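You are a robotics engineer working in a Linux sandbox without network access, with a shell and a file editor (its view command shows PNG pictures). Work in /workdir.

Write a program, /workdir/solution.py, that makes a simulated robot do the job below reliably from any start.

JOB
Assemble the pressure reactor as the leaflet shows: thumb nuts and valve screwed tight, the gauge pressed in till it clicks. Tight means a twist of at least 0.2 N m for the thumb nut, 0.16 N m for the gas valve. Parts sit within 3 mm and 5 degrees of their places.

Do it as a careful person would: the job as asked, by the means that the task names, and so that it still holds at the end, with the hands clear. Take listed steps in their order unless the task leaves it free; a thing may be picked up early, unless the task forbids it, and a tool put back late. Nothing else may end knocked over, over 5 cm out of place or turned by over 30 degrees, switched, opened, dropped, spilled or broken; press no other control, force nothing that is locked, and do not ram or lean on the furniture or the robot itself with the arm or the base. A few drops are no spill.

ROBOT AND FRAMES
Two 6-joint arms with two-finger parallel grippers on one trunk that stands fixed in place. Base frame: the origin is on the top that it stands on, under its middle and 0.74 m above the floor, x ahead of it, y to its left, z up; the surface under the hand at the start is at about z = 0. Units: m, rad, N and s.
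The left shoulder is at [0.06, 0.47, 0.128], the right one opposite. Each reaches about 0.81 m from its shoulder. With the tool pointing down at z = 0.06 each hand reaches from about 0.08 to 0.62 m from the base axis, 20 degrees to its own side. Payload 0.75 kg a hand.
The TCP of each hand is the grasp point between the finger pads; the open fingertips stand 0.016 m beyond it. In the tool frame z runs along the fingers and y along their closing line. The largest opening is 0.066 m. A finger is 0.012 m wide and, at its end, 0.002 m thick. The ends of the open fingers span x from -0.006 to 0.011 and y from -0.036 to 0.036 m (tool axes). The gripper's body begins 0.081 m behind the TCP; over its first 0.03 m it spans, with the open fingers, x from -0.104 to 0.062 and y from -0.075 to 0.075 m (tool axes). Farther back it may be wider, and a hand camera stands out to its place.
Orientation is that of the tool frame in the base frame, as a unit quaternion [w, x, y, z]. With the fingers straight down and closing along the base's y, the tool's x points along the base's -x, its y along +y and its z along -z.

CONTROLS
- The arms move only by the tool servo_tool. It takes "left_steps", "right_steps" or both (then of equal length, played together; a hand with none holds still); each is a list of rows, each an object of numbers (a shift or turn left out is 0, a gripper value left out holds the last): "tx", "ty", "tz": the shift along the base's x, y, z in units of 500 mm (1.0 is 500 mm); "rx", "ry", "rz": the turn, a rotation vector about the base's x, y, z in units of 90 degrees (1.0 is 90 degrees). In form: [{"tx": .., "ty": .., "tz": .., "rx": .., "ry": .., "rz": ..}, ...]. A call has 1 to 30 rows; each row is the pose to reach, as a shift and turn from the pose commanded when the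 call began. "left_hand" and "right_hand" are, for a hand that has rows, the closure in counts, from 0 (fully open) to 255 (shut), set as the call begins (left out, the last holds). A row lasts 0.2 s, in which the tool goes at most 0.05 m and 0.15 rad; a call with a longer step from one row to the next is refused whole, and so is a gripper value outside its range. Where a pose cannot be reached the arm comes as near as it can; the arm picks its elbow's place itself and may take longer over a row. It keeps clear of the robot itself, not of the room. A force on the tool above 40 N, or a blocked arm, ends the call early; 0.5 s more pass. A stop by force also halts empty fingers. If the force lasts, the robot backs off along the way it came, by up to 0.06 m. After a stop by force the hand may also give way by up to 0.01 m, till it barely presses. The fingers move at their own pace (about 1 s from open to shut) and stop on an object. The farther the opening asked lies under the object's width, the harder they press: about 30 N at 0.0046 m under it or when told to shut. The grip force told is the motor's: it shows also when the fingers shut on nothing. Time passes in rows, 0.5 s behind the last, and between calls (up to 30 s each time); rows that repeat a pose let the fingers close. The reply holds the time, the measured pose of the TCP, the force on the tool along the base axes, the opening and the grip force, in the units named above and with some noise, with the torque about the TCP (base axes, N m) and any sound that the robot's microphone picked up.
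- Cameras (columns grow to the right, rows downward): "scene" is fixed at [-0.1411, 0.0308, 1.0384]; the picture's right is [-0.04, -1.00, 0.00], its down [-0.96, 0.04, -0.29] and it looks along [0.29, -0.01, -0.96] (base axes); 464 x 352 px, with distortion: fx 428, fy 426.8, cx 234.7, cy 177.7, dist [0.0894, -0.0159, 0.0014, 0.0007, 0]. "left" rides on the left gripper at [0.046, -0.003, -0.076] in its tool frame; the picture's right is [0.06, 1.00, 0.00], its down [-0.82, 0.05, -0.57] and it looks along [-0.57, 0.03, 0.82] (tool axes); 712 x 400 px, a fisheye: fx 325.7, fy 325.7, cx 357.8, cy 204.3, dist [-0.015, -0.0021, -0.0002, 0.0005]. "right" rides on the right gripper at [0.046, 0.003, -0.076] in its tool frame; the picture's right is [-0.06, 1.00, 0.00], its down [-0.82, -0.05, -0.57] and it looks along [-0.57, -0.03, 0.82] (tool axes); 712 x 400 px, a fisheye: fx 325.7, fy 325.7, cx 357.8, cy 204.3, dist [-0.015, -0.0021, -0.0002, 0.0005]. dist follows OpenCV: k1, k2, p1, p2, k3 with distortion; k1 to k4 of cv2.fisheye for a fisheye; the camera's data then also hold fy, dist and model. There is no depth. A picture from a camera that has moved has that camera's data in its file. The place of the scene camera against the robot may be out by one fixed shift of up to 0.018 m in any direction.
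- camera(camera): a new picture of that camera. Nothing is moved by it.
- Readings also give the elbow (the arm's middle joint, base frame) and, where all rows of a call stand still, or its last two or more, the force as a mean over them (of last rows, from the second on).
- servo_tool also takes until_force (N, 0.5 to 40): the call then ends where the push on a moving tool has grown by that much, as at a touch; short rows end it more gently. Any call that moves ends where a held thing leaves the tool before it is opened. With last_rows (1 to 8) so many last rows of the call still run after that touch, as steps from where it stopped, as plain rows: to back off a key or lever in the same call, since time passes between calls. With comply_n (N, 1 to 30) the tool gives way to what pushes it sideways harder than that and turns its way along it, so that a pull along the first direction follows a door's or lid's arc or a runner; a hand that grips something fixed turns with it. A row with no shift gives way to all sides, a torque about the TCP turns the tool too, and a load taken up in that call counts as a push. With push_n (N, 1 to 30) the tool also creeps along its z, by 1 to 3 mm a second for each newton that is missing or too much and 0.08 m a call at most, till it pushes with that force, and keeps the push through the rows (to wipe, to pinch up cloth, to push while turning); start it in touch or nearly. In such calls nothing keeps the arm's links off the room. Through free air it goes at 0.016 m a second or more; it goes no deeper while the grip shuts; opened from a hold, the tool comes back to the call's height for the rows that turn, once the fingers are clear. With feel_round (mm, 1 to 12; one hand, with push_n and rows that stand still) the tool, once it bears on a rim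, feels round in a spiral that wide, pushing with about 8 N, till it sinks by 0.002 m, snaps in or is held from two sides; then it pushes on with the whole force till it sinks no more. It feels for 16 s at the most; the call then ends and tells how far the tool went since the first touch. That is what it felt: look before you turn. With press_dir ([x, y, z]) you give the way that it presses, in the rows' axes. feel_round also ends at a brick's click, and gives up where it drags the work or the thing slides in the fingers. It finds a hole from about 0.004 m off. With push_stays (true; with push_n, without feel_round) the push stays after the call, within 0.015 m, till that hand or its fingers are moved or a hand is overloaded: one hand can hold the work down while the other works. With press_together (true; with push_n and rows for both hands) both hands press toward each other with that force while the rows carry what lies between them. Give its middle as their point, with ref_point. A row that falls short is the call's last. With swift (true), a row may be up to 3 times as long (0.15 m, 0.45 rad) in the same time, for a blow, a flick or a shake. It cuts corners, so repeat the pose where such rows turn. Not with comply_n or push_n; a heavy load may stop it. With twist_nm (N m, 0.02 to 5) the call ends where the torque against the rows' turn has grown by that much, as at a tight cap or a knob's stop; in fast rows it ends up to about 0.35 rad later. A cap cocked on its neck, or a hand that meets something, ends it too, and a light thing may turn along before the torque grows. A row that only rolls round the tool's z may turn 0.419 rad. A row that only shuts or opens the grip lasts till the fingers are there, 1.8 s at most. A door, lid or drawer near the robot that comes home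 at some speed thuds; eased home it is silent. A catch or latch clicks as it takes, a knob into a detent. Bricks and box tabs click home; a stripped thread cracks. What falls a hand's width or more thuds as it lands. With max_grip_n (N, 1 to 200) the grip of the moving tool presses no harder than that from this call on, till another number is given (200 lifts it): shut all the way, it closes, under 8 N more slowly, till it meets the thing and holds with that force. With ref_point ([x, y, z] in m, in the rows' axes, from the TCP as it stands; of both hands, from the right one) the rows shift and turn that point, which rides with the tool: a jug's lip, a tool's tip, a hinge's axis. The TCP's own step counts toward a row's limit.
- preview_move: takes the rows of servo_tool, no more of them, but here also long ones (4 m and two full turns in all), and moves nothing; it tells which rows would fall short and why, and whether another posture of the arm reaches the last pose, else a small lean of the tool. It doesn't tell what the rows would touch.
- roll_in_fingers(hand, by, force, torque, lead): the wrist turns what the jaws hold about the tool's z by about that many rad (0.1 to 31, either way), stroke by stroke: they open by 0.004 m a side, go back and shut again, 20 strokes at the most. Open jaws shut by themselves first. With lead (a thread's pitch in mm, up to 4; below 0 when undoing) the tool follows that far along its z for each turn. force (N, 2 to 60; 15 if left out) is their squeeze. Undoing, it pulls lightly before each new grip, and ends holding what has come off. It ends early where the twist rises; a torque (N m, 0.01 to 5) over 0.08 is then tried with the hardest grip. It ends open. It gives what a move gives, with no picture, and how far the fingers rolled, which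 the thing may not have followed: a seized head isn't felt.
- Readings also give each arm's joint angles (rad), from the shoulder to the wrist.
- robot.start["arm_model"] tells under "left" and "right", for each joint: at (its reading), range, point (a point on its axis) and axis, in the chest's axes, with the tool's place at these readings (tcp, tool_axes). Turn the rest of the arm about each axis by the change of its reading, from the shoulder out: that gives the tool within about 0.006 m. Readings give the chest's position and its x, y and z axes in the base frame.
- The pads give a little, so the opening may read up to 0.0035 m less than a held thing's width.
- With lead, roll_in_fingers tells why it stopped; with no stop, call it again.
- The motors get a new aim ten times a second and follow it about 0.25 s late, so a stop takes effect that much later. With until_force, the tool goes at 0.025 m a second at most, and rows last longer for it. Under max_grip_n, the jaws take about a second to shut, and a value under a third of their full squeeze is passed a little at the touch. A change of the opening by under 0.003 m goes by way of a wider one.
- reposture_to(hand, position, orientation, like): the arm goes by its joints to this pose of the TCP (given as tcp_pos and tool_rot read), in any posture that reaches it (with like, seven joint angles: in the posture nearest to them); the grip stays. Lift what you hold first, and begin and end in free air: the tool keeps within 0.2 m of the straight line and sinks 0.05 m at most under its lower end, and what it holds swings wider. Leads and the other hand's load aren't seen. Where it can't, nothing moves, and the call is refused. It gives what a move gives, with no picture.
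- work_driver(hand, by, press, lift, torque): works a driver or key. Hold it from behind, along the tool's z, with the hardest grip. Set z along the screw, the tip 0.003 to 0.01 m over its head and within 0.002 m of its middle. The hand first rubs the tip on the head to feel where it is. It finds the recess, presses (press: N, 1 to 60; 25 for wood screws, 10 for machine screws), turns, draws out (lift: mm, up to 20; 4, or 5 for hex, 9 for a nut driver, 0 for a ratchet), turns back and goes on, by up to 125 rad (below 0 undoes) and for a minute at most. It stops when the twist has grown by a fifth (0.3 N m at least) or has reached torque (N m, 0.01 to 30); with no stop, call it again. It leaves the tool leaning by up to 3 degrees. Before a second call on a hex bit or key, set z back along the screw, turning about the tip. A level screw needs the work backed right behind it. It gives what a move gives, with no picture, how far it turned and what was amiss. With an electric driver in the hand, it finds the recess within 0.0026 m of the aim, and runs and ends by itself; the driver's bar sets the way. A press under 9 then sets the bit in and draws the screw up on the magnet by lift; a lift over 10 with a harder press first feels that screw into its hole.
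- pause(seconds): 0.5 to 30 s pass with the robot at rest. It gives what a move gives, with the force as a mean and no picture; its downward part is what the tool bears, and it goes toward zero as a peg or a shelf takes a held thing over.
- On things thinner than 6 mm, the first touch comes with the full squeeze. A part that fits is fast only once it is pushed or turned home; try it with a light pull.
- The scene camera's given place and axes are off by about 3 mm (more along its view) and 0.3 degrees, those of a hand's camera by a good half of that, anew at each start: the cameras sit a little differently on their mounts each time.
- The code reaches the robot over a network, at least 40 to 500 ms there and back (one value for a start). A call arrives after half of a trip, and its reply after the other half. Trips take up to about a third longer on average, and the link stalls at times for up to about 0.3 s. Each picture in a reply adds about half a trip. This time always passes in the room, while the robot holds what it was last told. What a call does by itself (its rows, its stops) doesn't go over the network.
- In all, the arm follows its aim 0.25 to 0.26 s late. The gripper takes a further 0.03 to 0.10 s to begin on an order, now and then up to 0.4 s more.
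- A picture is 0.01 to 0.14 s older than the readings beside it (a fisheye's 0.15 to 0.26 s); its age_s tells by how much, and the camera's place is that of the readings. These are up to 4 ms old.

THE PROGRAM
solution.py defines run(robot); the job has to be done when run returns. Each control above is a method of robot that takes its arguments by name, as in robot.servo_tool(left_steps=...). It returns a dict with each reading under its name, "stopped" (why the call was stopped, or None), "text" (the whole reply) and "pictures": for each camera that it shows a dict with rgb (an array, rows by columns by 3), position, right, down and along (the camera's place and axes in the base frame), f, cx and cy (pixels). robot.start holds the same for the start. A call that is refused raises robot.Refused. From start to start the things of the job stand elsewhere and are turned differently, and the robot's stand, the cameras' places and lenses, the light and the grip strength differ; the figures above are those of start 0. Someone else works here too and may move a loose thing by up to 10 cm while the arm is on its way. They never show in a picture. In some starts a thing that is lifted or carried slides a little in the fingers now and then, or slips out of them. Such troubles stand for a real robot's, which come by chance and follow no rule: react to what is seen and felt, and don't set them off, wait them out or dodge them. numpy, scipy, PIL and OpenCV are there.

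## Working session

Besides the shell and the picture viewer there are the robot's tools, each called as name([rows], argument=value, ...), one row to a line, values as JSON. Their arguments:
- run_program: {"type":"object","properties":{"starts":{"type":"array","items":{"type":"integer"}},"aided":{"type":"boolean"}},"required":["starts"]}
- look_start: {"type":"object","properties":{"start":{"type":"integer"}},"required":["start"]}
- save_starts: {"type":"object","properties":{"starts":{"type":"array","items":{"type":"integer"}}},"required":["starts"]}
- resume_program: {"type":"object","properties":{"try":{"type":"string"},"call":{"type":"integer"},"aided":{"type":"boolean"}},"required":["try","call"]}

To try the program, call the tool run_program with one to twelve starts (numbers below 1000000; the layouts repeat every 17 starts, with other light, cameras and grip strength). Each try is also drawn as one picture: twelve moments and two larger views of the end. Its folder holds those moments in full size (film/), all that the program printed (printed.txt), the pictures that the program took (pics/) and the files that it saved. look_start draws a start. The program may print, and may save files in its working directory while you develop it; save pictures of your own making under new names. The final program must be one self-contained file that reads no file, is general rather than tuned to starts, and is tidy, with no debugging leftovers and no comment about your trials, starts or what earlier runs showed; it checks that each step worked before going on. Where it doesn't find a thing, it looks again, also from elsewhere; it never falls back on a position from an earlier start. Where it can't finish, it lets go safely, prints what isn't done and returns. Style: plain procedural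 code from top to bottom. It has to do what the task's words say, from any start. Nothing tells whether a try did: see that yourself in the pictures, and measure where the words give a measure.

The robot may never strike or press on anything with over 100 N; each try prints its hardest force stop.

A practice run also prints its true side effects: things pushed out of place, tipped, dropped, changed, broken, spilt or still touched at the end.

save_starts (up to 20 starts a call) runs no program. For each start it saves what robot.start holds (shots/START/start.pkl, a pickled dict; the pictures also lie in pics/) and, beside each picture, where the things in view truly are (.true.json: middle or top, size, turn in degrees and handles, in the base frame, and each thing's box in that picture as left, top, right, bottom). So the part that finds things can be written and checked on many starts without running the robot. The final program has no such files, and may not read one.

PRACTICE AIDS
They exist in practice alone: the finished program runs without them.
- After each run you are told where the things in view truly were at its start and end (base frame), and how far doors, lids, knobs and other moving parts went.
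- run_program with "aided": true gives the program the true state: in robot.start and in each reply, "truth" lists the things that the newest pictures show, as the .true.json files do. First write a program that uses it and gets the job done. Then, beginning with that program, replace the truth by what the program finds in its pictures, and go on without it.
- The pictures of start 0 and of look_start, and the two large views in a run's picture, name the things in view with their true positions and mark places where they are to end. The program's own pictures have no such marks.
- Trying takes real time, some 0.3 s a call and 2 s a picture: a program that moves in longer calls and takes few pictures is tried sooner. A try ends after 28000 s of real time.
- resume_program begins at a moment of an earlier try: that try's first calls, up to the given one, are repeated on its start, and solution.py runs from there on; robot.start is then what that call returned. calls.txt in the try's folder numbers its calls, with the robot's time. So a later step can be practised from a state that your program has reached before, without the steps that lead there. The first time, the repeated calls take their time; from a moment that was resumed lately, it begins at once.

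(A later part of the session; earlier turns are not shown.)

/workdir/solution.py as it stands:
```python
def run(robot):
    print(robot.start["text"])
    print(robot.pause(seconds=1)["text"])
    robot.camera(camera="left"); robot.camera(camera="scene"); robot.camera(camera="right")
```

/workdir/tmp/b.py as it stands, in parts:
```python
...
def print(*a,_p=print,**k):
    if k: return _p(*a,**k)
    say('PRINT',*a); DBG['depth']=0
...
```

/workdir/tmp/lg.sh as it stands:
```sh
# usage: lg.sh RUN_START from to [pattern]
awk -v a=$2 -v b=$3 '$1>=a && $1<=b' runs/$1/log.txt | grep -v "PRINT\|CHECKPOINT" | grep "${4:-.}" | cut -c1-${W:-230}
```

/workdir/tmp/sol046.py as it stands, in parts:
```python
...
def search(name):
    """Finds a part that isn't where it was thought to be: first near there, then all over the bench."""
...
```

resume_program(try="046_start206", call=514)

```text
start 206: the program ran to its end; ended at 975 s after 4 calls; force stops 0; side effects: pr head is still touched; pr nut2 is still touched; picture: runs/047_start206/film.png
truly, at the start (base frame, m): white liner middle [0.395, 0.383, 0.046], turned 78.0 degrees; liner lid middle [0.259, 0.453, 0.008], turned -63.0 degrees; red gasket middle [0.137, 0.251, 0.029], turned -76.0 degrees; reactor head middle [0.244, 0.278, 0.041], turned -76.0 degrees; thumb nut middle [0.389, 0.154, 0.016], turned 154.0 degrees; thumb nut middle [0.186, 0.046, 0.016], turned -145.0 degrees; thumb nut middle [0.336, 0.009, 0.016], turned -149.0 degrees; thumb nut middle [0.09, -0.012, 0.016], turned -80.0 degrees; gas valve middle [0.332, -0.201, 0.042], turned 20.0 degrees; pressure gauge middle [0.25, 0.012, 0.038], turned -17.0 degrees; green sample tube middle [0.309, -0.415, 0.101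], turned -90.0 degrees; yellow sample tube middle [0.257, -0.415, 0.101], turned -90.0 degrees; red sample tube middle [0.361, -0.415, 0.101], turned -90.0 degrees; blue sample tube middle [0.413, -0.415, 0.101], turned -90.0 degrees; tube holder middle [0.335, -0.415, 0.026], turned -90.0 degrees; parts board middle [0.2, 0.267, 0.016], turned -76.0 degrees
truly, at the end (base frame, m): reactor head middle [0.286, 0.089, 0.139], turned -90.0 degrees; thumb nut middle [0.314, 0.119, 0.142], turned 135.0 degrees; thumb nut middle [0.314, 0.061, 0.142], turned -179.0 degrees; thumb nut middle [0.256, 0.119, 0.149], turned -67.0 degrees; thumb nut middle [0.256, 0.061, 0.142], turned -69.0 degrees; gas valve middle [0.332, -0.201, 0.042], turned 20.0 degrees; pressure gauge middle [0.25, 0.012, 0.038], turned -17.0 degrees; yellow sample tube middle [0.257, -0.415, 0.101], turned -90.0 degrees; parts board middle [0.2, 0.267, 0.016], turned -76.0 degrees; green sample tube middle [0.309, -0.415, 0.101], turned -90.0 degrees; red sample tube middle [0.361, -0.415, 0.101], turned -90.0 degrees; parts board middle [0.286, -0.149, 0.012], turned -86.0 degrees; blue sample tube middle [0.413, -0.415, 0.101], turned -90.0 degrees; leaflet middle [0.521, -0.03, 0.133], turned -91.0 degrees; tube holder middle [0.335, -0.415, 0.026], turned -90.0 degrees
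time: 972.0
left_tcp_pos: [0.2484, 0.1207, 0.1557]
left_tool_rot: [0.006, -0.576, 0.817, 0.02]
left_contact_force: [1.9, 6.0, 5.1]
left_wrist_torque: [-0.04, 0.81, -0.85]
left_opening: 0.0415
left_grip_force: 0.0
left_joint angles: [1.08, 0.175, 0.0, 1.59, -0.007, 1.419, 2.309]
left_elbow: [0.1122, 0.3718, 0.416]
right_tcp_pos: [0.1648, -0.3069, 0.2686]
right_tool_rot: [-0.013, -0.249, 0.968, 0.017]
right_contact_force: [-0.3, 0.8, 1.0]
right_wrist_torque: [-0.01, -0.02, -0.03]
right_opening: 0.0662
right_grip_force: 0.2
right_joint angles: [0.955, -0.536, 0.0, 1.934, 0.045, 1.742, 0.457]
right_elbow: [0.0009, -0.5521, 0.4141]
left joints allow a turn about the tool's z of: [5.411, -0.698]
chest position: [0.0, -0.0001, 0.1282]
chest axes: [[1.0, 0.0, 0.0], [0.0, 1.0, 0.0], [0.0, 0.0, 1.0]]
stops so far: 1
stopped in row 16 (left hand): the arm was blocked (hand on something outside); the commanded pose is now the measured one
time: 973.8
left_tcp_pos: [0.2483, 0.1208, 0.1557]
left_tool_rot: [0.007, -0.574, 0.819, 0.021]
left_contact_force: [1.2, 1.9, 4.8]
left_mean force: [1.26, 3.34, 5.58]
left_wrist_torque: [0.31, 0.61, -0.95]
left_opening: 0.0418
left_grip_force: 0.0
left_joint angles: [1.08, 0.175, 0.0, 1.59, -0.007, 1.419, 2.302]
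left_elbow: [0.1122, 0.3718, 0.416]
right_tcp_pos: [0.1648, -0.3069, 0.2686]
right_tool_rot: [-0.013, -0.249, 0.968, 0.017]
right_contact_force: [0.1, -0.2, 0.7]
right_mean force: [-0.27, 0.36, 0.19]
right_wrist_torque: [0.0, -0.03, -0.05]
right_opening: 0.0662
right_grip_force: 0.0
right_joint angles: [0.955, -0.536, 0.0, 1.934, 0.045, 1.742, 0.457]
right_elbow: [0.0009, -0.5521, 0.4141]
chest position: [0.0, -0.0001, 0.1282]
chest axes: [[1.0, 0.0, 0.0], [0.0, 1.0, 0.0], [0.0, 0.0, 1.0]]
stops so far: 1
```

```bash
cd /workdir && cp tmp/sol046.py solution.py; ls runs/047_start206/pics; python3 -c "
import cv2,glob,numpy as np
f=sorted(glob.glob('runs/047_start206/pics/*left.png'))[-1]; a=cv2.imread(f)
b=cv2.imread('runs/046_start206/pics/555_left.png')
f=sorted(glob.glob('runs/047_start206/pics/*right.png'))[-1]; c=cv2.imread(f)
cv2.imwrite('tmp/m.png',np.vstack([np.hstack([cv2.resize(a[100:400,156:556],(800,600)),cv2.resize(b[100:400,156:556],(800,600))])]))
"; cat runs/047_start206/pics/*left.json | tail -c 400; grep -h "spin -" runs/045_start18[123]/log.txt | awk '{print $12,$13,$14,$15,$16}' | head -70 | tr '\n' ';'
```

```text
565_left.json
565_left.png
566_scene.json
566_scene.png
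567_right.json
567_right.png
{"position": [0.2356, 0.0727, 0.23], "right": [-0.9587, 0.2833, 0.0254], "down": [0.2407, 0.7605, 0.6032], "along": [0.1515, 0.5844, -0.7972], "f": 325.7, "cx": 357.8, "cy": 204.3, "fy": 325.7, "dist": [-0.015, -0.0021, -0.0002, 0.0005], "model": "fisheye", "age_s": 0.226}[ 0.4 0. 147.5] [0.6,;[ 1.7 0.7 146.8] [-1.3,;[ -0.4 0.8 146. ];[ 0.4 0.2 147.1] [1.2,;[ 0.5 0.4 146.1] [0.0,;[ 0.1 1.8 147.8] [-0.2,;[ 0.5 0.7 146.9] [1.1,;[ 0.7 -1.1 144.7] [1.1,;[ -0.6 0.9 149.9] [0.5,;[ -0.3 0.5 147.6] [1.3,;[ -0.7 1.5 146.9] [0.9,;[ -0.4 0.5 147. ];[ -0. 0.5 146.5] [1.0,;[ 0. -0.4 147. ];[ 0.6 -0.1 144.8] [1.2,;[ -0.6 0.6 147.3] [-0.1,;[ 0.3 -0.1 147. ];[ 1.1 0.1 147.5] [-1.2,;[ 1. -0.6 147. ];[ 0.9 -1. 146.5] [0.5,;[ 0.8 -0.8 145.9] [0.7,;[ 0.7 -0.1 146.6] [-1.6,;[ 0.3 -0.2 146. ];[ 0.7 -0.9 149.3] [1.1,;[ 0.2 -1.1 148.7] [-0.1,;[ -0.8 -0.4 199.2] [0.8,;[ -0.8 0.2 203.1] [0.0,;[ -1. -1. 200.2] [-1.5,;[ 0.1 -0. 201.8] [0.5,;[ -1.9 -0.1 200.2] [-1.7,;[ 0.9 1.7 147.2] [0.5,;[ 0.1 1.4 149.3] [1.1,;[ 0.2 0.8 147.4] [0.8,;[ -1. 2.3 145.3] [0.3,;[ -0.1 0.8 147.4] [1.8,;[ 0.2 1.3 145.4] [0.3,;[ -0.1 1.2 146.8] [2.0,;[ -1.2 1.5 147.7] [-0.3,;[ -0.7 0.7 148. ];[ -2.1 1.1 149. ];[ -0.3 0.8 148.5] [0.2,;[ -1.3 -0.1 148.2] [0.8,;[ -1.6 1.3 146.5] [0.4,;[ -1.6 0.4 150.8] [0.7,;[ -1.9 2. 151.4] [-0.3,;[ -1.2 1.9 147.4] [1.3,;[ -2.2 2.5 148.3] [-0.5,;[ -2.2 0.4 150.5] [-1.1,;[ -1.7 1.9 148.6] [1.9,;[ -2.1 2.3 151.2] [-1.4,;[ -0.2 0.2 146.1] [0.5,;[ -0.2 -0.2 148.4] [1.1,;[ 0.5 0.6 146.1] [0.9,;[ -0.3 0.5 146.2] [0.8,;[ 0.9 0.5 143.7] [0.7,;[ 1. 1.1 147.2] [0.0,;[ -0.2 1.4 144.2] [-0.1,;[ -0.2 0.1 199. ];[ 0.8 2.2 199.7] [2.1,;[ -0.6 -0.7 201.9] [-1.6,;[ 0.6 -0.7 200.9] [-1.8,;[ 0.7 0.5 200.2] [-0.5,;[ 0.1 -0.5 144.5] [-2.4,;[ 0.9 -0. 147.3] [3.6,;[ 0.5 -1.1 152.2] [0.3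,;[ -0.2 -0.7 148.6] [-0.2,;[ 0.5 -0.4 149.7] [0.5,;[ 0. -0.8 151. ];[ 1.1 -1. 149.8] [0.2,;[ 0.7 -0.6 151.1] [-0.2,;
```

View /workdir/tmp/m.png

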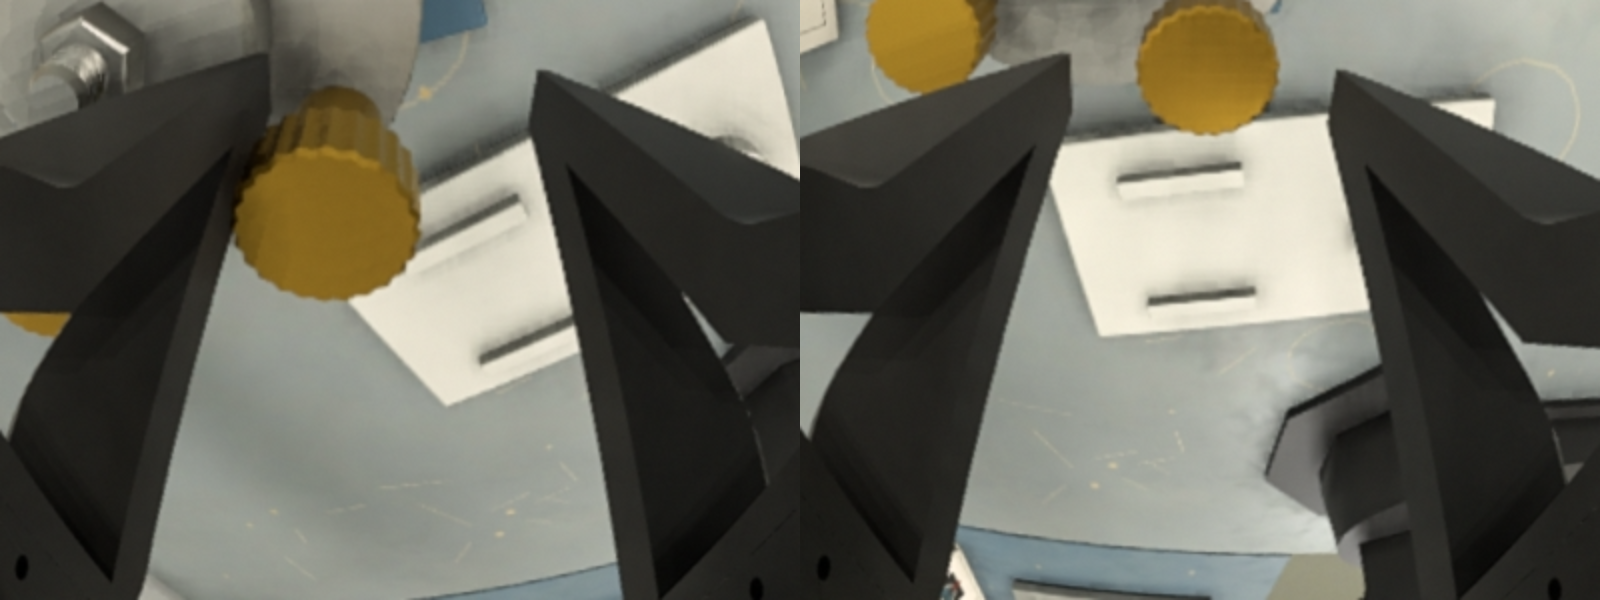

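```bash
cd /workdir && python3 - <<'E'
import glob,re
import numpy as np
R=[]
for f in sorted(glob.glob('runs/04[2-5]*/log.txt')):
    L=open(f).read().split('\n'); last=None; name=None; mins=[]
    for l in L:
        if ' SCREW ' in l: name=l.split('SCREW ')[1]
        m=re.search(r'spin (-?[\d.]+) felt .* turned ([\d.-]+) \[([^\]]*)\]',l)
        if m and 'nut' in name:
            a=float(m.group(1)); p=np.array(m.group(3).split(),float)
            if a<-1: R.append((last[2],p[2],np.hypot(*p[:2]),float(m.group(2)))); mins.append(p[2])
            last=p
    if mins: print(f[5:17],'min %.1f mean %.1f max %.1f'%(min(mins),np.mean(mins),max(mins)),end=' | ')
R=np.array(R); print(); print(len(R),np.percentile(R[:,0],[0,1,5,50,95,100]),np.percentile(R[:,1],[0,1,5,50,95,100]),np.percentile(R[:,1]-R[:,0],[0,1,5,50,95,100]),np.percentile(R[:,2],[50,95,99,100]))
E
sh tmp/lg.sh 045_start183 380 420 | cut -c1-170
```

```text
042_start160 min 146.2 mean 148.2 max 150.7 | 042_start161 min 145.5 mean 147.4 max 148.7 | 042_start163 min 144.5 mean 146.5 max 148.2 | 042_start165 min 143.7 mean 147.2 max 150.3 | 042_start166 min 145.3 mean 147.8 max 151.0 | 042_start167 min 144.7 mean 147.4 max 149.5 | 042_start168 min 143.0 mean 148.2 max 152.7 | 042_start169 min 143.4 mean 146.4 max 149.3 | 042_start170 min 143.7 mean 147.0 max 149.2 | 042_start172 min 145.0 mean 147.1 max 150.1 | 042_start176 min 142.8 mean 146.2 max 148.6 | 044_start164 min 143.1 mean 146.2 max 148.4 | 044_start177 min 144.6 mean 146.9 max 148.2 | 044_start178 min 144.8 mean 147.8 max 150.4 | 044_start179 min 145.6 mean 147.4 max 149.9 | 044_start180 min 145.9 mean 147.4 max 150.2 | 044_start181 min 144.1 mean 147.0 max 149.2 | 044_start182 min 143.6 mean 146.9 max 150.1 | 044_start183 min 144.2 mean 147.4 max 153.1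 | 044_start188 min 145.3 mean 147.2 max 149.7 | 044_start190 min 144.3 mean 147.7 max 150.6 | 044_start191 min 143.8 mean 146.5 max 149.3 | 044_start192 min 145.7 mean 148.1 max 150.0 | 045_start164 min 144.9 mean 146.8 max 150.0 | 045_start181 min 144.7 mean 147.0 max 149.9 | 045_start182 min 143.7 mean 147.7 max 151.4 | 045_start183 min 144.5 mean 148.3 max 152.2 | 
695 [143.1 144.1 145.4 146.9 148.5 150. ] [142.8 143.7 144.9 147.2 149.7 153.1] [-4.1 -2.5 -1.5  0.3  2.2  5.5] [1.14017543 2.47103148 3.11515536 7.53923073]
382 t810 c151   spin -5.40 felt 0.014 lag -0.46 turned 10.8 [  0.9  -0.  147.3] [3.6, 4.1, 1.6] 42.0 TRUE first nut [0.364, -0.031, 0.148] yaw 146.0 tilt 0 z [0.132, 0.16
383 t812 c151   settle right 1 [ 0.8 -0.6 -0.1] [-0.1 -0.2  0.4]  [-2.7, -3.9, -2.5]
384 t813 c151   grip right 24.7 25.2 22.2 True
385 t814 c151   spin 0.10 felt 0.028 lag 0.43 turned 10.8 [ -0.1  -0.4 149. ] [1.5, 2.8, 6.7] 24.7 TRUE first nut [0.364, -0.031, 0.148] yaw 141.0 tilt 0 z [0.132, 0.163]
386 t818 c151   spin 5.31 felt -0.003 lag 0.86 turned 10.9 [ -0.3  -0.  147.9] [1.1, 3.4, -0.2] 24.7 TRUE first nut [0.364, -0.031, 0.147] yaw -162.0 tilt 0 z [0.131, 0.1
389 t824 c151   spin -5.40 felt 0.000 lag -0.46 turned 16.2 [  0.5  -1.1 152.2] [0.3, 0.1, -0.1] 41.7 TRUE first nut [0.364, -0.031, 0.147] yaw -163.0 tilt 0 z [0.131, 0.
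390 t826 c151   settle right 1 [ 0.4 -0.5  0.7] [ 0.  -0.3  0.5]  [0.6, 0.5, 1.0]
391 t827 c151   grip right 24.9 25.2 22.2 True
392 t828 c151   spin 0.10 felt 0.016 lag 0.46 turned 16.2 [ -0.2  -0.2 148.3] [0.3, 1.8, 4.5] 24.9 TRUE first nut [0.364, -0.031, 0.147] yaw -168.0 tilt 0 z [0.131, 0.162
393 t832 c151   spin 5.31 felt 0.027 lag 1.01 turned 16.3 [ -0.2   0.  147.4] [-4.1, -3.4, -7.5] 24.9 TRUE first nut [0.364, -0.031, 0.146] yaw -111.0 tilt 0 z [0.13, 0.1
396 t839 c151   spin -5.40 felt -0.009 lag -0.14 turned 21.6 [ -0.2  -0.7 148.6] [-0.2, -1.1, -0.6] 41.8 TRUE first nut [0.364, -0.031, 0.146] yaw -111.0 tilt 0 z [0.13, 
396 t839 c151   settle right 0 [ 0.1 -0.9  0.6] [ 0.  -0.6  0. ]  [-0.2, -1.1, -0.6]
397 t841 c151   grip right 24.8 25.2 22.3 True
398 t842 c151   spin 0.10 felt 0.039 lag 0.38 turned 21.6 [  0.3   0.1 148.8] [0.3, 2.5, 6.9] 24.8 TRUE first nut [0.364, -0.031, 0.146] yaw -116.0 tilt 0 z [0.13, 0.161]
399 t846 c151   spin 5.31 felt -0.010 lag 0.87 turned 21.7 [ -0.4   0.6 147.9] [-1.7, -0.3, 0.3] 24.8 TRUE first nut [0.364, -0.031, 0.145] yaw -61.0 tilt 0 z [0.129, 0.1
402 t853 c151   spin -5.40 felt -0.007 lag -0.55 turned 27.0 [  0.5  -0.4 149.7] [0.5, 2.2, 0.8] 41.8 TRUE first nut [0.364, -0.031, 0.145] yaw -62.0 tilt 0 z [0.129, 0.1
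404 t855 c151   settle right 2 [ 0.2 -0.   0.9] [ 0.2 -0.3  0.4]  [-2.6, -3.5, -0.3]
405 t856 c151   grip right 25.0 25.2 21.7 True
406 t857 c151   spin 0.10 felt 0.047 lag 0.55 turned 27.0 [ -0.1  -0.2 147.3] [-1.1, -0.3, 2.1] 25.0 TRUE first nut [0.364, -0.031, 0.145] yaw -67.0 tilt 0 z [0.129, 0.16
407 t861 c151   spin 5.31 felt 0.049 lag 0.96 turned 27.1 [ -0.3   0.1 146.1] [-0.4, -1.1, -0.3] 25.0 TRUE first nut [0.364, -0.031, 0.144] yaw -11.0 tilt 0 z [0.128, 0.1
410 t868 c151   spin -5.40 felt 0.032 lag -0.71 turned 32.4 [  0.   -0.8 151. ] [1.5, 1.5, 1.6] 41.9 TRUE first nut [0.364, -0.031, 0.144] yaw -11.0 tilt 0 z [0.128, 0.15
412 t870 c151   settle right 2 [-0.  -0.8 -0.3] [-0.1  0.   0.4]  [1.9, 2.5, 0.4]
413 t871 c151   grip right 24.6 25.2 22.1 True
414 t872 c151   spin 0.10 felt 0.017 lag 0.47 turned 32.4 [ -0.4  -0.5 149.3] [1.8, 3.1, 9.4] 24.6 TRUE first nut [0.364, -0.031, 0.144] yaw -16.0 tilt 0 z [0.128, 0.159]
415 t876 c151   spin 4.13 felt 0.011 lag 0.99 turned 32.5 [ -0.1  -0.1 148.6] [-3.0, -5.1, -2.0] 24.6 TRUE first nut [0.364, -0.031, 0.143] yaw 108.0 tilt 0 z [0.127, 0.1
416 t877 c151   spin 0.30 felt 0.044 lag 0.82 turned 36.6 [ -0.2  -0.4 148.3] [-4.4, -4.1, 0.6] 24.6 TRUE first nut [0.364, -0.031, 0.143] yaw 91.0 tilt 0 z [0.127, 0.158
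417 t878 c151   spin 0.30 felt -0.004 lag 0.62 turned 36.9 [ -0.3  -0.4 148.3] [-0.9, 1.9, 2.6] 24.6 TRUE first nut [0.364, -0.031, 0.143] yaw 73.0 tilt 0 z [0.127, 0.158
418 t880 c151   spin 0.30 felt 0.008 lag 0.61 turned 37.2 [ -0.2  -0.4 148.2] [0.0, 2.0, 3.5] 24.6 TRUE first nut [0.364, -0.031, 0.143] yaw 56.0 tilt 0 z [0.127, 0.158] 
419 t881 c151   spin 0.28 felt 0.065 lag 0.83 turned 37.5 [ -0.2  -0.3 148.2] [-0.9, 0.3, 0.7] 24.6 TRUE first nut [0.364, -0.031, 0.142] yaw 41.0 tilt 0 z [0.127, 0.158]
```

View /workdir/runs/046_start203/film.png

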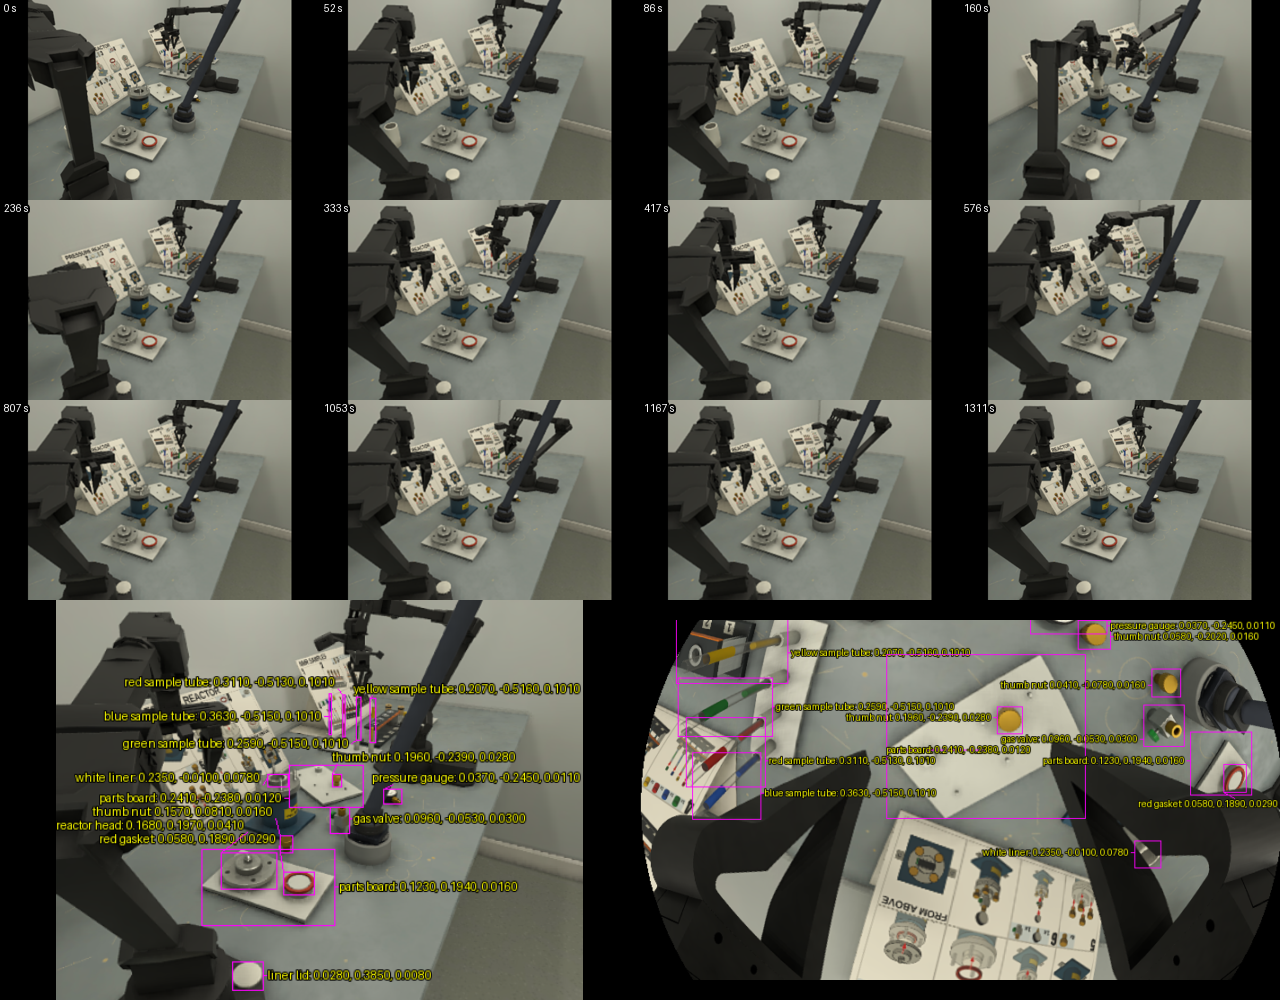

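```bash
cd /workdir && awk '{printf "%s:%s%s ", $1,int($2),substr($4,1,1)}' runs/046_start203/calls.txt | cut -c1-1900; ls runs/046_start203/pics | grep png | tr '\n' ' ' | cut -c1-1500; grep -h "PLAN lid" runs/0*_start{118,135,152,169,186}/log.txt 2>/dev/null
```

```text
1:0r 2:3s 3:4r 4:11s 5:11c 6:15s 7:15c 8:19s 9:20c 10:23s 11:24c 12:27s 13:27c 14:30s 15:31c 16:34s 17:34c 18:37s 19:38c 20:41s 21:41c 22:45s 23:45c 24:52s 25:53s 26:55s 27:62s 28:62c 29:66s 30:66c 31:71s 32:71c 33:74s 34:75c 35:78s 36:79c 37:82s 38:82c 39:85s 40:86c 41:89s 42:89c 43:92s 44:92c 45:96s 46:96c 47:125s 48:127s 49:134s 50:134c 51:141s 52:141c 53:143s 54:144s 55:146s 56:148s 57:149s 58:154s 59:155s 60:160s 61:160c 62:167s 63:167c 64:167c 65:169s 66:169c 67:169c 68:171s 69:172s 70:173s 71:174s 72:175s 73:176s 74:177s 75:180s 76:181s 77:182s 78:183s 79:184s 80:185s 81:187s 82:187c 83:188c 84:193s 85:194s 86:201s 87:201c 88:208s 89:208c 90:209s 91:211s 92:212s 93:213s 94:215s 95:217s 96:218s 97:220p 98:223s 99:223c 100:230s 101:231s 102:231c 103:236s 104:236c 105:244s 106:252s 107:255s 108:255c 109:262s 110:266s 111:267c 112:271s 113:271c 114:275s 115:275c 116:279s 117:279c 118:282s 119:283c 120:286s 121:286c 122:289s 123:289c 124:294s 125:294c 126:298s 127:298c 128:305s 129:306s 130:308s 131:315s 132:315c 133:319s 134:319c 135:324s 136:324c 137:328s 138:328c 139:333s 140:333c 141:337s 142:337c 143:341s 144:341c 145:344s 146:344c 147:349s 148:349c 149:352s 150:353c 151:360p 152:366s 153:368s 154:374s 155:374c 156:378s 157:378c 158:382s 159:382c 160:385s 161:386c 162:390s 163:391c 164:394s 165:394c 166:397s 167:398c 168:401s 169:401c 170:405s 171:405c 172:409s 173:409c 174:416s 175:418s 176:420s 177:426s 178:426c 179:430s 180:431c 181:435s 182:435c 183:438s 184:438c 185:442s 186:442c 187:446s 188:446c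 189:450s 190:450c 191:454s 192:454c 193:457s 194:458c 195:464p 196:471s 197:473s 198:480s 199:480c 200:484s 201:484c 202:489s 203:489c 204:493s 205:494c 206:497s 207:498c 208:501s 209:501c 210:505s 211:505c 212:508s 213:508c 214:511s 215:511c 216:515s 217:515c 218:522s 219:524s 220:525s 221:533s 222:533c 223:537s 224:537c 225:541s 226:542c 227:546s 228:546c 229:5
000_left.png 000_right.png 000_scene.png 006_left.png 008_left.png 011_left.png 013_left.png 016_left.png 018_left.png 021_left.png 023_left.png 026_left.png 028_left.png 035_right.png 037_right.png 040_right.png 042_right.png 045_right.png 047_right.png 050_right.png 052_right.png 055_right.png 057_right.png 063_left.png 066_left.png 077_right.png 079_right.png 080_left.png 083_right.png 084_left.png 100_right.png 101_left.png 106_left.png 109_left.png 120_left.png 123_left.png 126_left.png 131_left.png 135_left.png 137_left.png 139_left.png 141_left.png 144_left.png 146_left.png 148_left.png 150_left.png 153_left.png 159_right.png 161_right.png 163_right.png 165_right.png 168_right.png 170_right.png 172_right.png 174_right.png 176_right.png 179_right.png 185_left.png 187_left.png 189_left.png 191_left.png 193_left.png 196_left.png 198_left.png 200_left.png 202_left.png 204_left.png 210_right.png 212_right.png 214_right.png 216_right.png 219_right.png 221_right.png 223_right.png 225_right.png 227_right.png 233_left.png 235_left.png 237_left.png 240_left.png 242_left.png 244_left.png 246_left.png 248_left.png 250_left.png 253_left.png 258_right.png 260_right.png 262_right.png 265_right.png 267_right.png 269_right.png 271_right.png 273_right.png 275_right.png 277_right.png 284_left.png 286_left.png 288_left.png 290_left.png 293_left.png 295_left.png 297_left.png 299_left.png 301_left.png 303_left.png 309_right.png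 311_right.png 313_right.png 315_right.png 317_right.png 319_rig
86 t185 c95 PLAN lid left w 44.0 open 60.0 slant 12 at [ 28.9 335.1   9.9] relay None
105 t269 c95 PLAN lid left w 44.0 open 60.0 slant 24 at [ 29.8 332.4   8.2] relay None
142 t363 c125 PLAN lid left w 44.0 open 60.0 slant 108 at [ 80.  226.7  24.4] relay (array([370.4, 222.6,  48. ]), 72)
165 t437 c131 PLAN lid left w 44.0 open 60.0 slant 12 at [341.8 238.5   9.3] relay None
83 t218 c79 PLAN lid left w 44.0 open 60.0 slant 24 at [ 29.9 334.6  10.3] relay None
```

```bash
cd /workdir && python3 -c "
import cv2,glob,numpy as np
I=[cv2.imread('runs/046_start203/pics/%s_left.png'%n) for n in ('106','109','120','123','126','026')]
cv2.imwrite('tmp/m.png',np.vstack([np.hstack(I[k:k+2]) for k in (0,2,4)]))
"; for n in 106 109 120 123 126; do cut -c1-170 runs/046_start203/pics/${n}_left.json; echo; done
```

```text
{"position": [0.122, 0.2403, 0.0966], "right": [-0.6199, -0.7846, 0.0079], "down": [-0.3229, 0.2642, 0.9088], "along": [-0.7151, 0.5609, -0.4171], "f": 325.7, "cx": 357.8

{"position": [0.0164, 0.3222, 0.1436], "right": [0.9935, 0.1141, -0.0052], "down": [0.1133, -0.9779, 0.1757], "along": [0.015, -0.1751, -0.9845], "f": 325.7, "cx": 357.8,

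{"position": [0.0234, 0.3991, 0.257], "right": [0.9949, 0.0903, -0.047], "down": [0.1018, -0.8849, 0.4546], "along": [-0.0006, -0.457, -0.8894], "f": 325.7, "cx": 357.8, 

{"position": [0.0732, 0.1615, 0.1954], "right": [-0.9323, -0.3603, 0.0328], "down": [-0.1814, 0.544, 0.8192], "along": [-0.313, 0.7578, -0.5726], "f": 325.7, "cx": 357.8,

{"position": [0.1995, 0.3768, 0.195], "right": [0.3604, -0.9324, 0.0267], "down": [-0.5142, -0.1746, 0.8397], "along": [-0.7782, -0.3163, -0.5424], "f": 325.7, "cx": 357.
```

View /workdir/tmp/m.png

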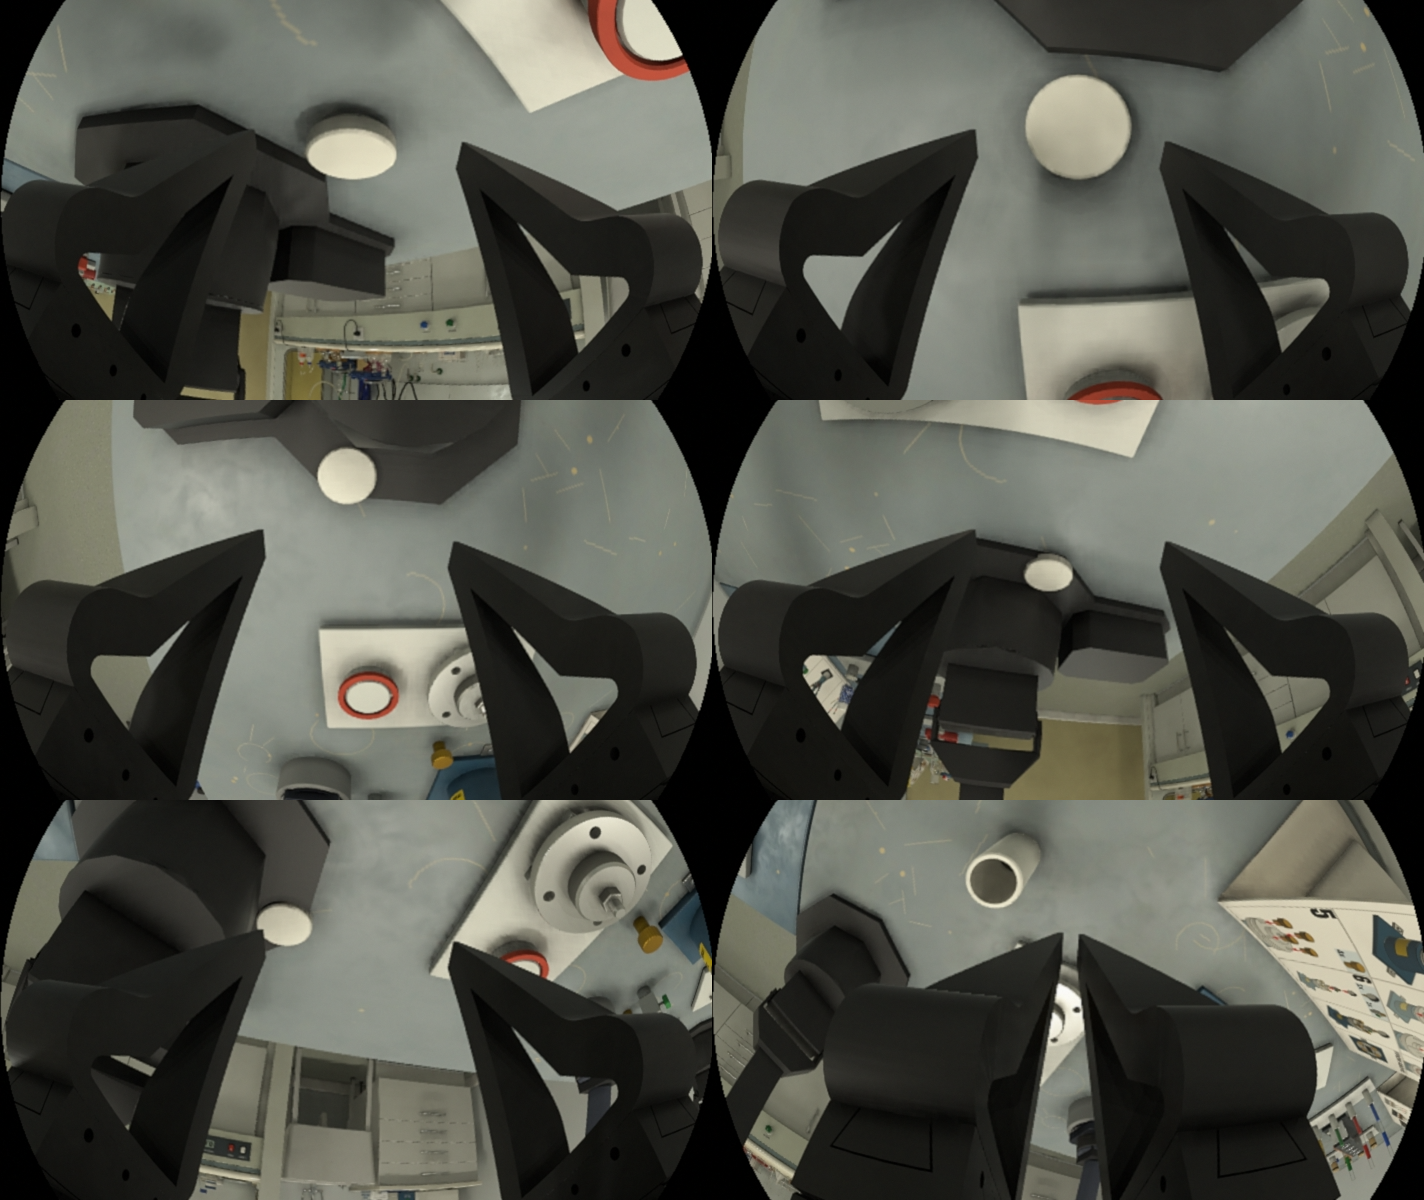

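```bash
cd /workdir && for f in $(grep -l "PLAN lid" runs/0*_start{118,135,152,169,186}/log.txt 2>/dev/null); do echo == $f; grep -A14 -m1 "PLAN lid" $f | cut -c1-190; done; grep -h "SETBACK.*missed" runs/04*/log.txt runs/03[6-9]*/log.txt | cut -c1-100
```

```text
== runs/038_start135/log.txt
86 t185 c95 PLAN lid left w 44.0 open 60.0 slant 12 at [ 28.9 335.1   9.9] relay None
86 t185 c95 PICK lid
87 t192 c95   travel right [ 169.9 -308.4  267.7] [-0.1  1.6 -2.3]
90 t201 c95   travel left [ 39.9 285.4  57.4] [-1.   2.6  1. ]
91 t201 c96   fit#12 [29] lid m0.55 n115 d[-1.3  4.  -2.1] r[1.2 1.3 0. ] e[0.2 0.4 0.3]
92 t207 c96   travel left [ 21.5 327.8  62.7] [-0.1  0.5 -1.2]
93 t207 c96   fit#13 [29, 30] lid m0.64 n187 d[ 1.4 -3.7  2. ] r[-0.3 -0.3 -0. ] e[0.1 0.1 0.1]
95 t209 c96   settle left 2 [ 0.6  1.7 -0.6] [ 0.1 -0.2  0.4]  [0.3, -0.3, -0.7]
96 t211 c96   settle left 1 [ 0.9 -0.4  0.7] [ 0.1 -0.2 -0.1]  [-0.1, -0.6, 1.5]
97 t212 c96   grip left 42.4 44.0 27.7 True
98 t214 c96   glide left [ 0.2  2.2 -2.7]  [-1.4, 0.1, -3.1] 42.4 
98 t214 c96 INSERT left lid
99 t219 c96   travel left [230.1  -5.3 184.5] [0.6 2.2 0.2]
100 t220 c96   settle left 1 [-0.5 -1.1 -0.6] [-0.2 -0.  -0.2] seat [ -0.5  -1.1 138.4] tilt 0.2 [1.1, -1.7, 0.6]
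101 t226 c96   travel right [285.7 -96.8 198.3] [ 0.4 -2.4 -1.3]
== runs/041_start152/log.txt
105 t269 c95 PLAN lid left w 44.0 open 60.0 slant 24 at [ 29.8 332.4   8.2] relay None
105 t269 c95 PICK lid
106 t277 c95   travel right [ 170.5 -309.5  269. ] [ 0.5  0.5 -1. ]
110 t289 c95   travel left [ 66.3 291.7  54.5] [ 0.6 -0.4 -0.1]
111 t289 c95   fit#10 [33] lid m0.58 n114 d[-5.3  6.3 -3.8] r[ 1.7 -0.1  0. ] e[0.4 0.4 0.4]
112 t296 c96   travel left [ 23.9 314.4  56.1] [ 0.3  0.9 -0. ]
113 t296 c96   fit#11 [33, 34] lid m0.60 n187 d[ 4.4 -3.9  3.1] r[-1.2  0.2 -0. ] e[0.1 0.1 0.1]
114 t297 c96   settle left 1 [ 0.1  1.4 -0.9] [ 0.4 -0.2 -0.2]  [-0.1, 0.3, -2.7]
116 t300 c96   settle left 2 [-0.3 -0.4 -0.3] [ 0.1  0.2 -0.1]  [-0.4, -1.7, 1.9]
117 t302 c96   grip left 42.3 44.0 32.4 True
118 t303 c96   glide left [ 1.   0.6 -1.3]  [-0.7, 0.8, -2.3] 42.3 
119 t310 c96   travel left [236.3  -2.4 176.6] [-0.   2.1 -0.3]
120 t311 c96   settle left 1 [ 0.5  0.  -0.2] [ 0.1  0.1 -0.1] seat [  0.5   0.  138.8] tilt 0.2 [0.1, -1.5, 1.5]
121 t315 c96   travel right [145.1 -62.8 194.6] [-0.7 -1.2  0.6]
124 t325 c97   travel right [ 265.7 -123.3  149.8] [-0.6 -0.3 -1. ]
== runs/042_start169/log.txt
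83 t218 c79 PLAN lid left w 44.0 open 60.0 slant 24 at [ 29.9 334.6  10.3] relay None
83 t218 c79 PICK lid
84 t227 c80   travel right [ 171.5 -308.8  270. ] [1.5 1.2 0. ]
86 t236 c80   travel left [ 65.8 294.5  57.6] [0.  0.2 0.9]
87 t236 c80   fit#24 [29] lid m0.56 n116 d[-2.8  2.3 -1.8] r[ 1.4 -0.1  0. ] e[0.4 0.4 0.3]
88 t243 c80   travel left [ 27.8 310.9  59.9] [ 1.7 -1.2 -0.5]
89 t243 c80   fit#25 [29, 30] lid m0.63 n189 d[ 2.5 -2.4  1.7] r[-0.7  0.5 -0. ] e[0.1 0.1 0.1]
89 t243 c80   settle left 0 [-1.2  0.5 -2.4] [ 0.6 -0.8 -0.1]  [0.4, -0.7, 1.2]
91 t247 c80   settle left 2 [-0.4 -0.4 -0.8] [0.  0.1 0.1]  [-0.8, -1.4, 2.0]
92 t249 c80   grip left 42.5 44.0 25.4 True
93 t251 c80   glide left [ 1.4 -0.6 -0.7]  [-0.2, 0.8, -3.6] 42.5 
93 t251 c80 INSERT left lid
94 t258 c80   travel left [237.   -4.7 179.2] [ 1.6  0.7 -2.9]
95 t259 c80   settle left 1 [ 0.3 -1.  -0.6] [-0.2 -0.1  0. ] seat [  0.3  -1.  138.4] tilt 0.3 [0.7, -2.1, 1.4]
96 t263 c81   travel right [202.4 -69.3 180.3] [ 1.3 -1.4 -0.1]
68 t180 c92 SETBACK in pick the fingers missed the valve
244 t654 c162 SETBACK in pick the fingers missed the first nut
263 t714 c179 SETBACK in pick the fingers missed the first nut
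289 t767 c160 SETBACK in pick the fingers missed the second nut
257 t615 c149 SETBACK in pick the fingers missed the gauge
837 t1437 c200 SETBACK in pick the fingers missed the gauge
98 t221 c85 SETBACK in pick the fingers missed the lid
212 t418 c125 SETBACK in pick the fingers missed the first nut
745 t1369 c197 SETBACK in pick the fingers missed the valve
765 t1414 c210 SETBACK in pick the fingers missed the valve
747 t1408 c197 SETBACK in pick the fingers missed the valve
806 t1416 c270 SETBACK in screw the fingers missed the valve
814 t1426 c271 SETBACK in screw the fingers missed the valve
826 t1438 c272 SETBACK in screw the fingers missed the valve
834 t1448 c272 SETBACK in screw the fingers missed the valve
844 t1459 c273 SETBACK in screw the fingers missed the valve
855 t1471 c274 SETBACK in screw the fingers missed the valve
850 t1531 c274 SETBACK in screw the fingers missed the valve
861 t1544 c275 SETBACK in screw the fingers missed the valve
878 t1565 c276 SETBACK in screw the fingers missed the valve
887 t1576 c277 SETBACK in screw the fingers missed the valve
895 t1586 c278 SETBACK in screw the fingers missed the valve
903 t1596 c278 SETBACK in screw the fingers missed the valve
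163 t345 c181 SETBACK in pick the fingers missed the head
870 t1434 c293 SETBACK in screw the fingers missed the valve
878 t1444 c294 SETBACK in screw the fingers missed the valve
886 t1453 c295 SETBACK in screw the fingers missed the valve
894 t1463 c296 SETBACK in screw the fingers missed the valve
904 t1474 c296 SETBACK in screw the fingers missed the valve
912 t1483 c297 SETBACK in screw the fingers missed the valve
920 t1492 c298 SETBACK in screw the fingers missed the valve
322 t636 c154 SETBACK in pick the fingers missed the third nut
363 t753 c153 SETBACK in pick the fingers missed the second nut
386 t800 c157 SETBACK in pick the fingers missed the second nut
405 t845 c162 SETBACK in pick the fingers missed the second nut
425 t892 c167 SETBACK in pick the fingers missed the second nut
446 t938 c172 SETBACK in pick the fingers missed the second nut
```

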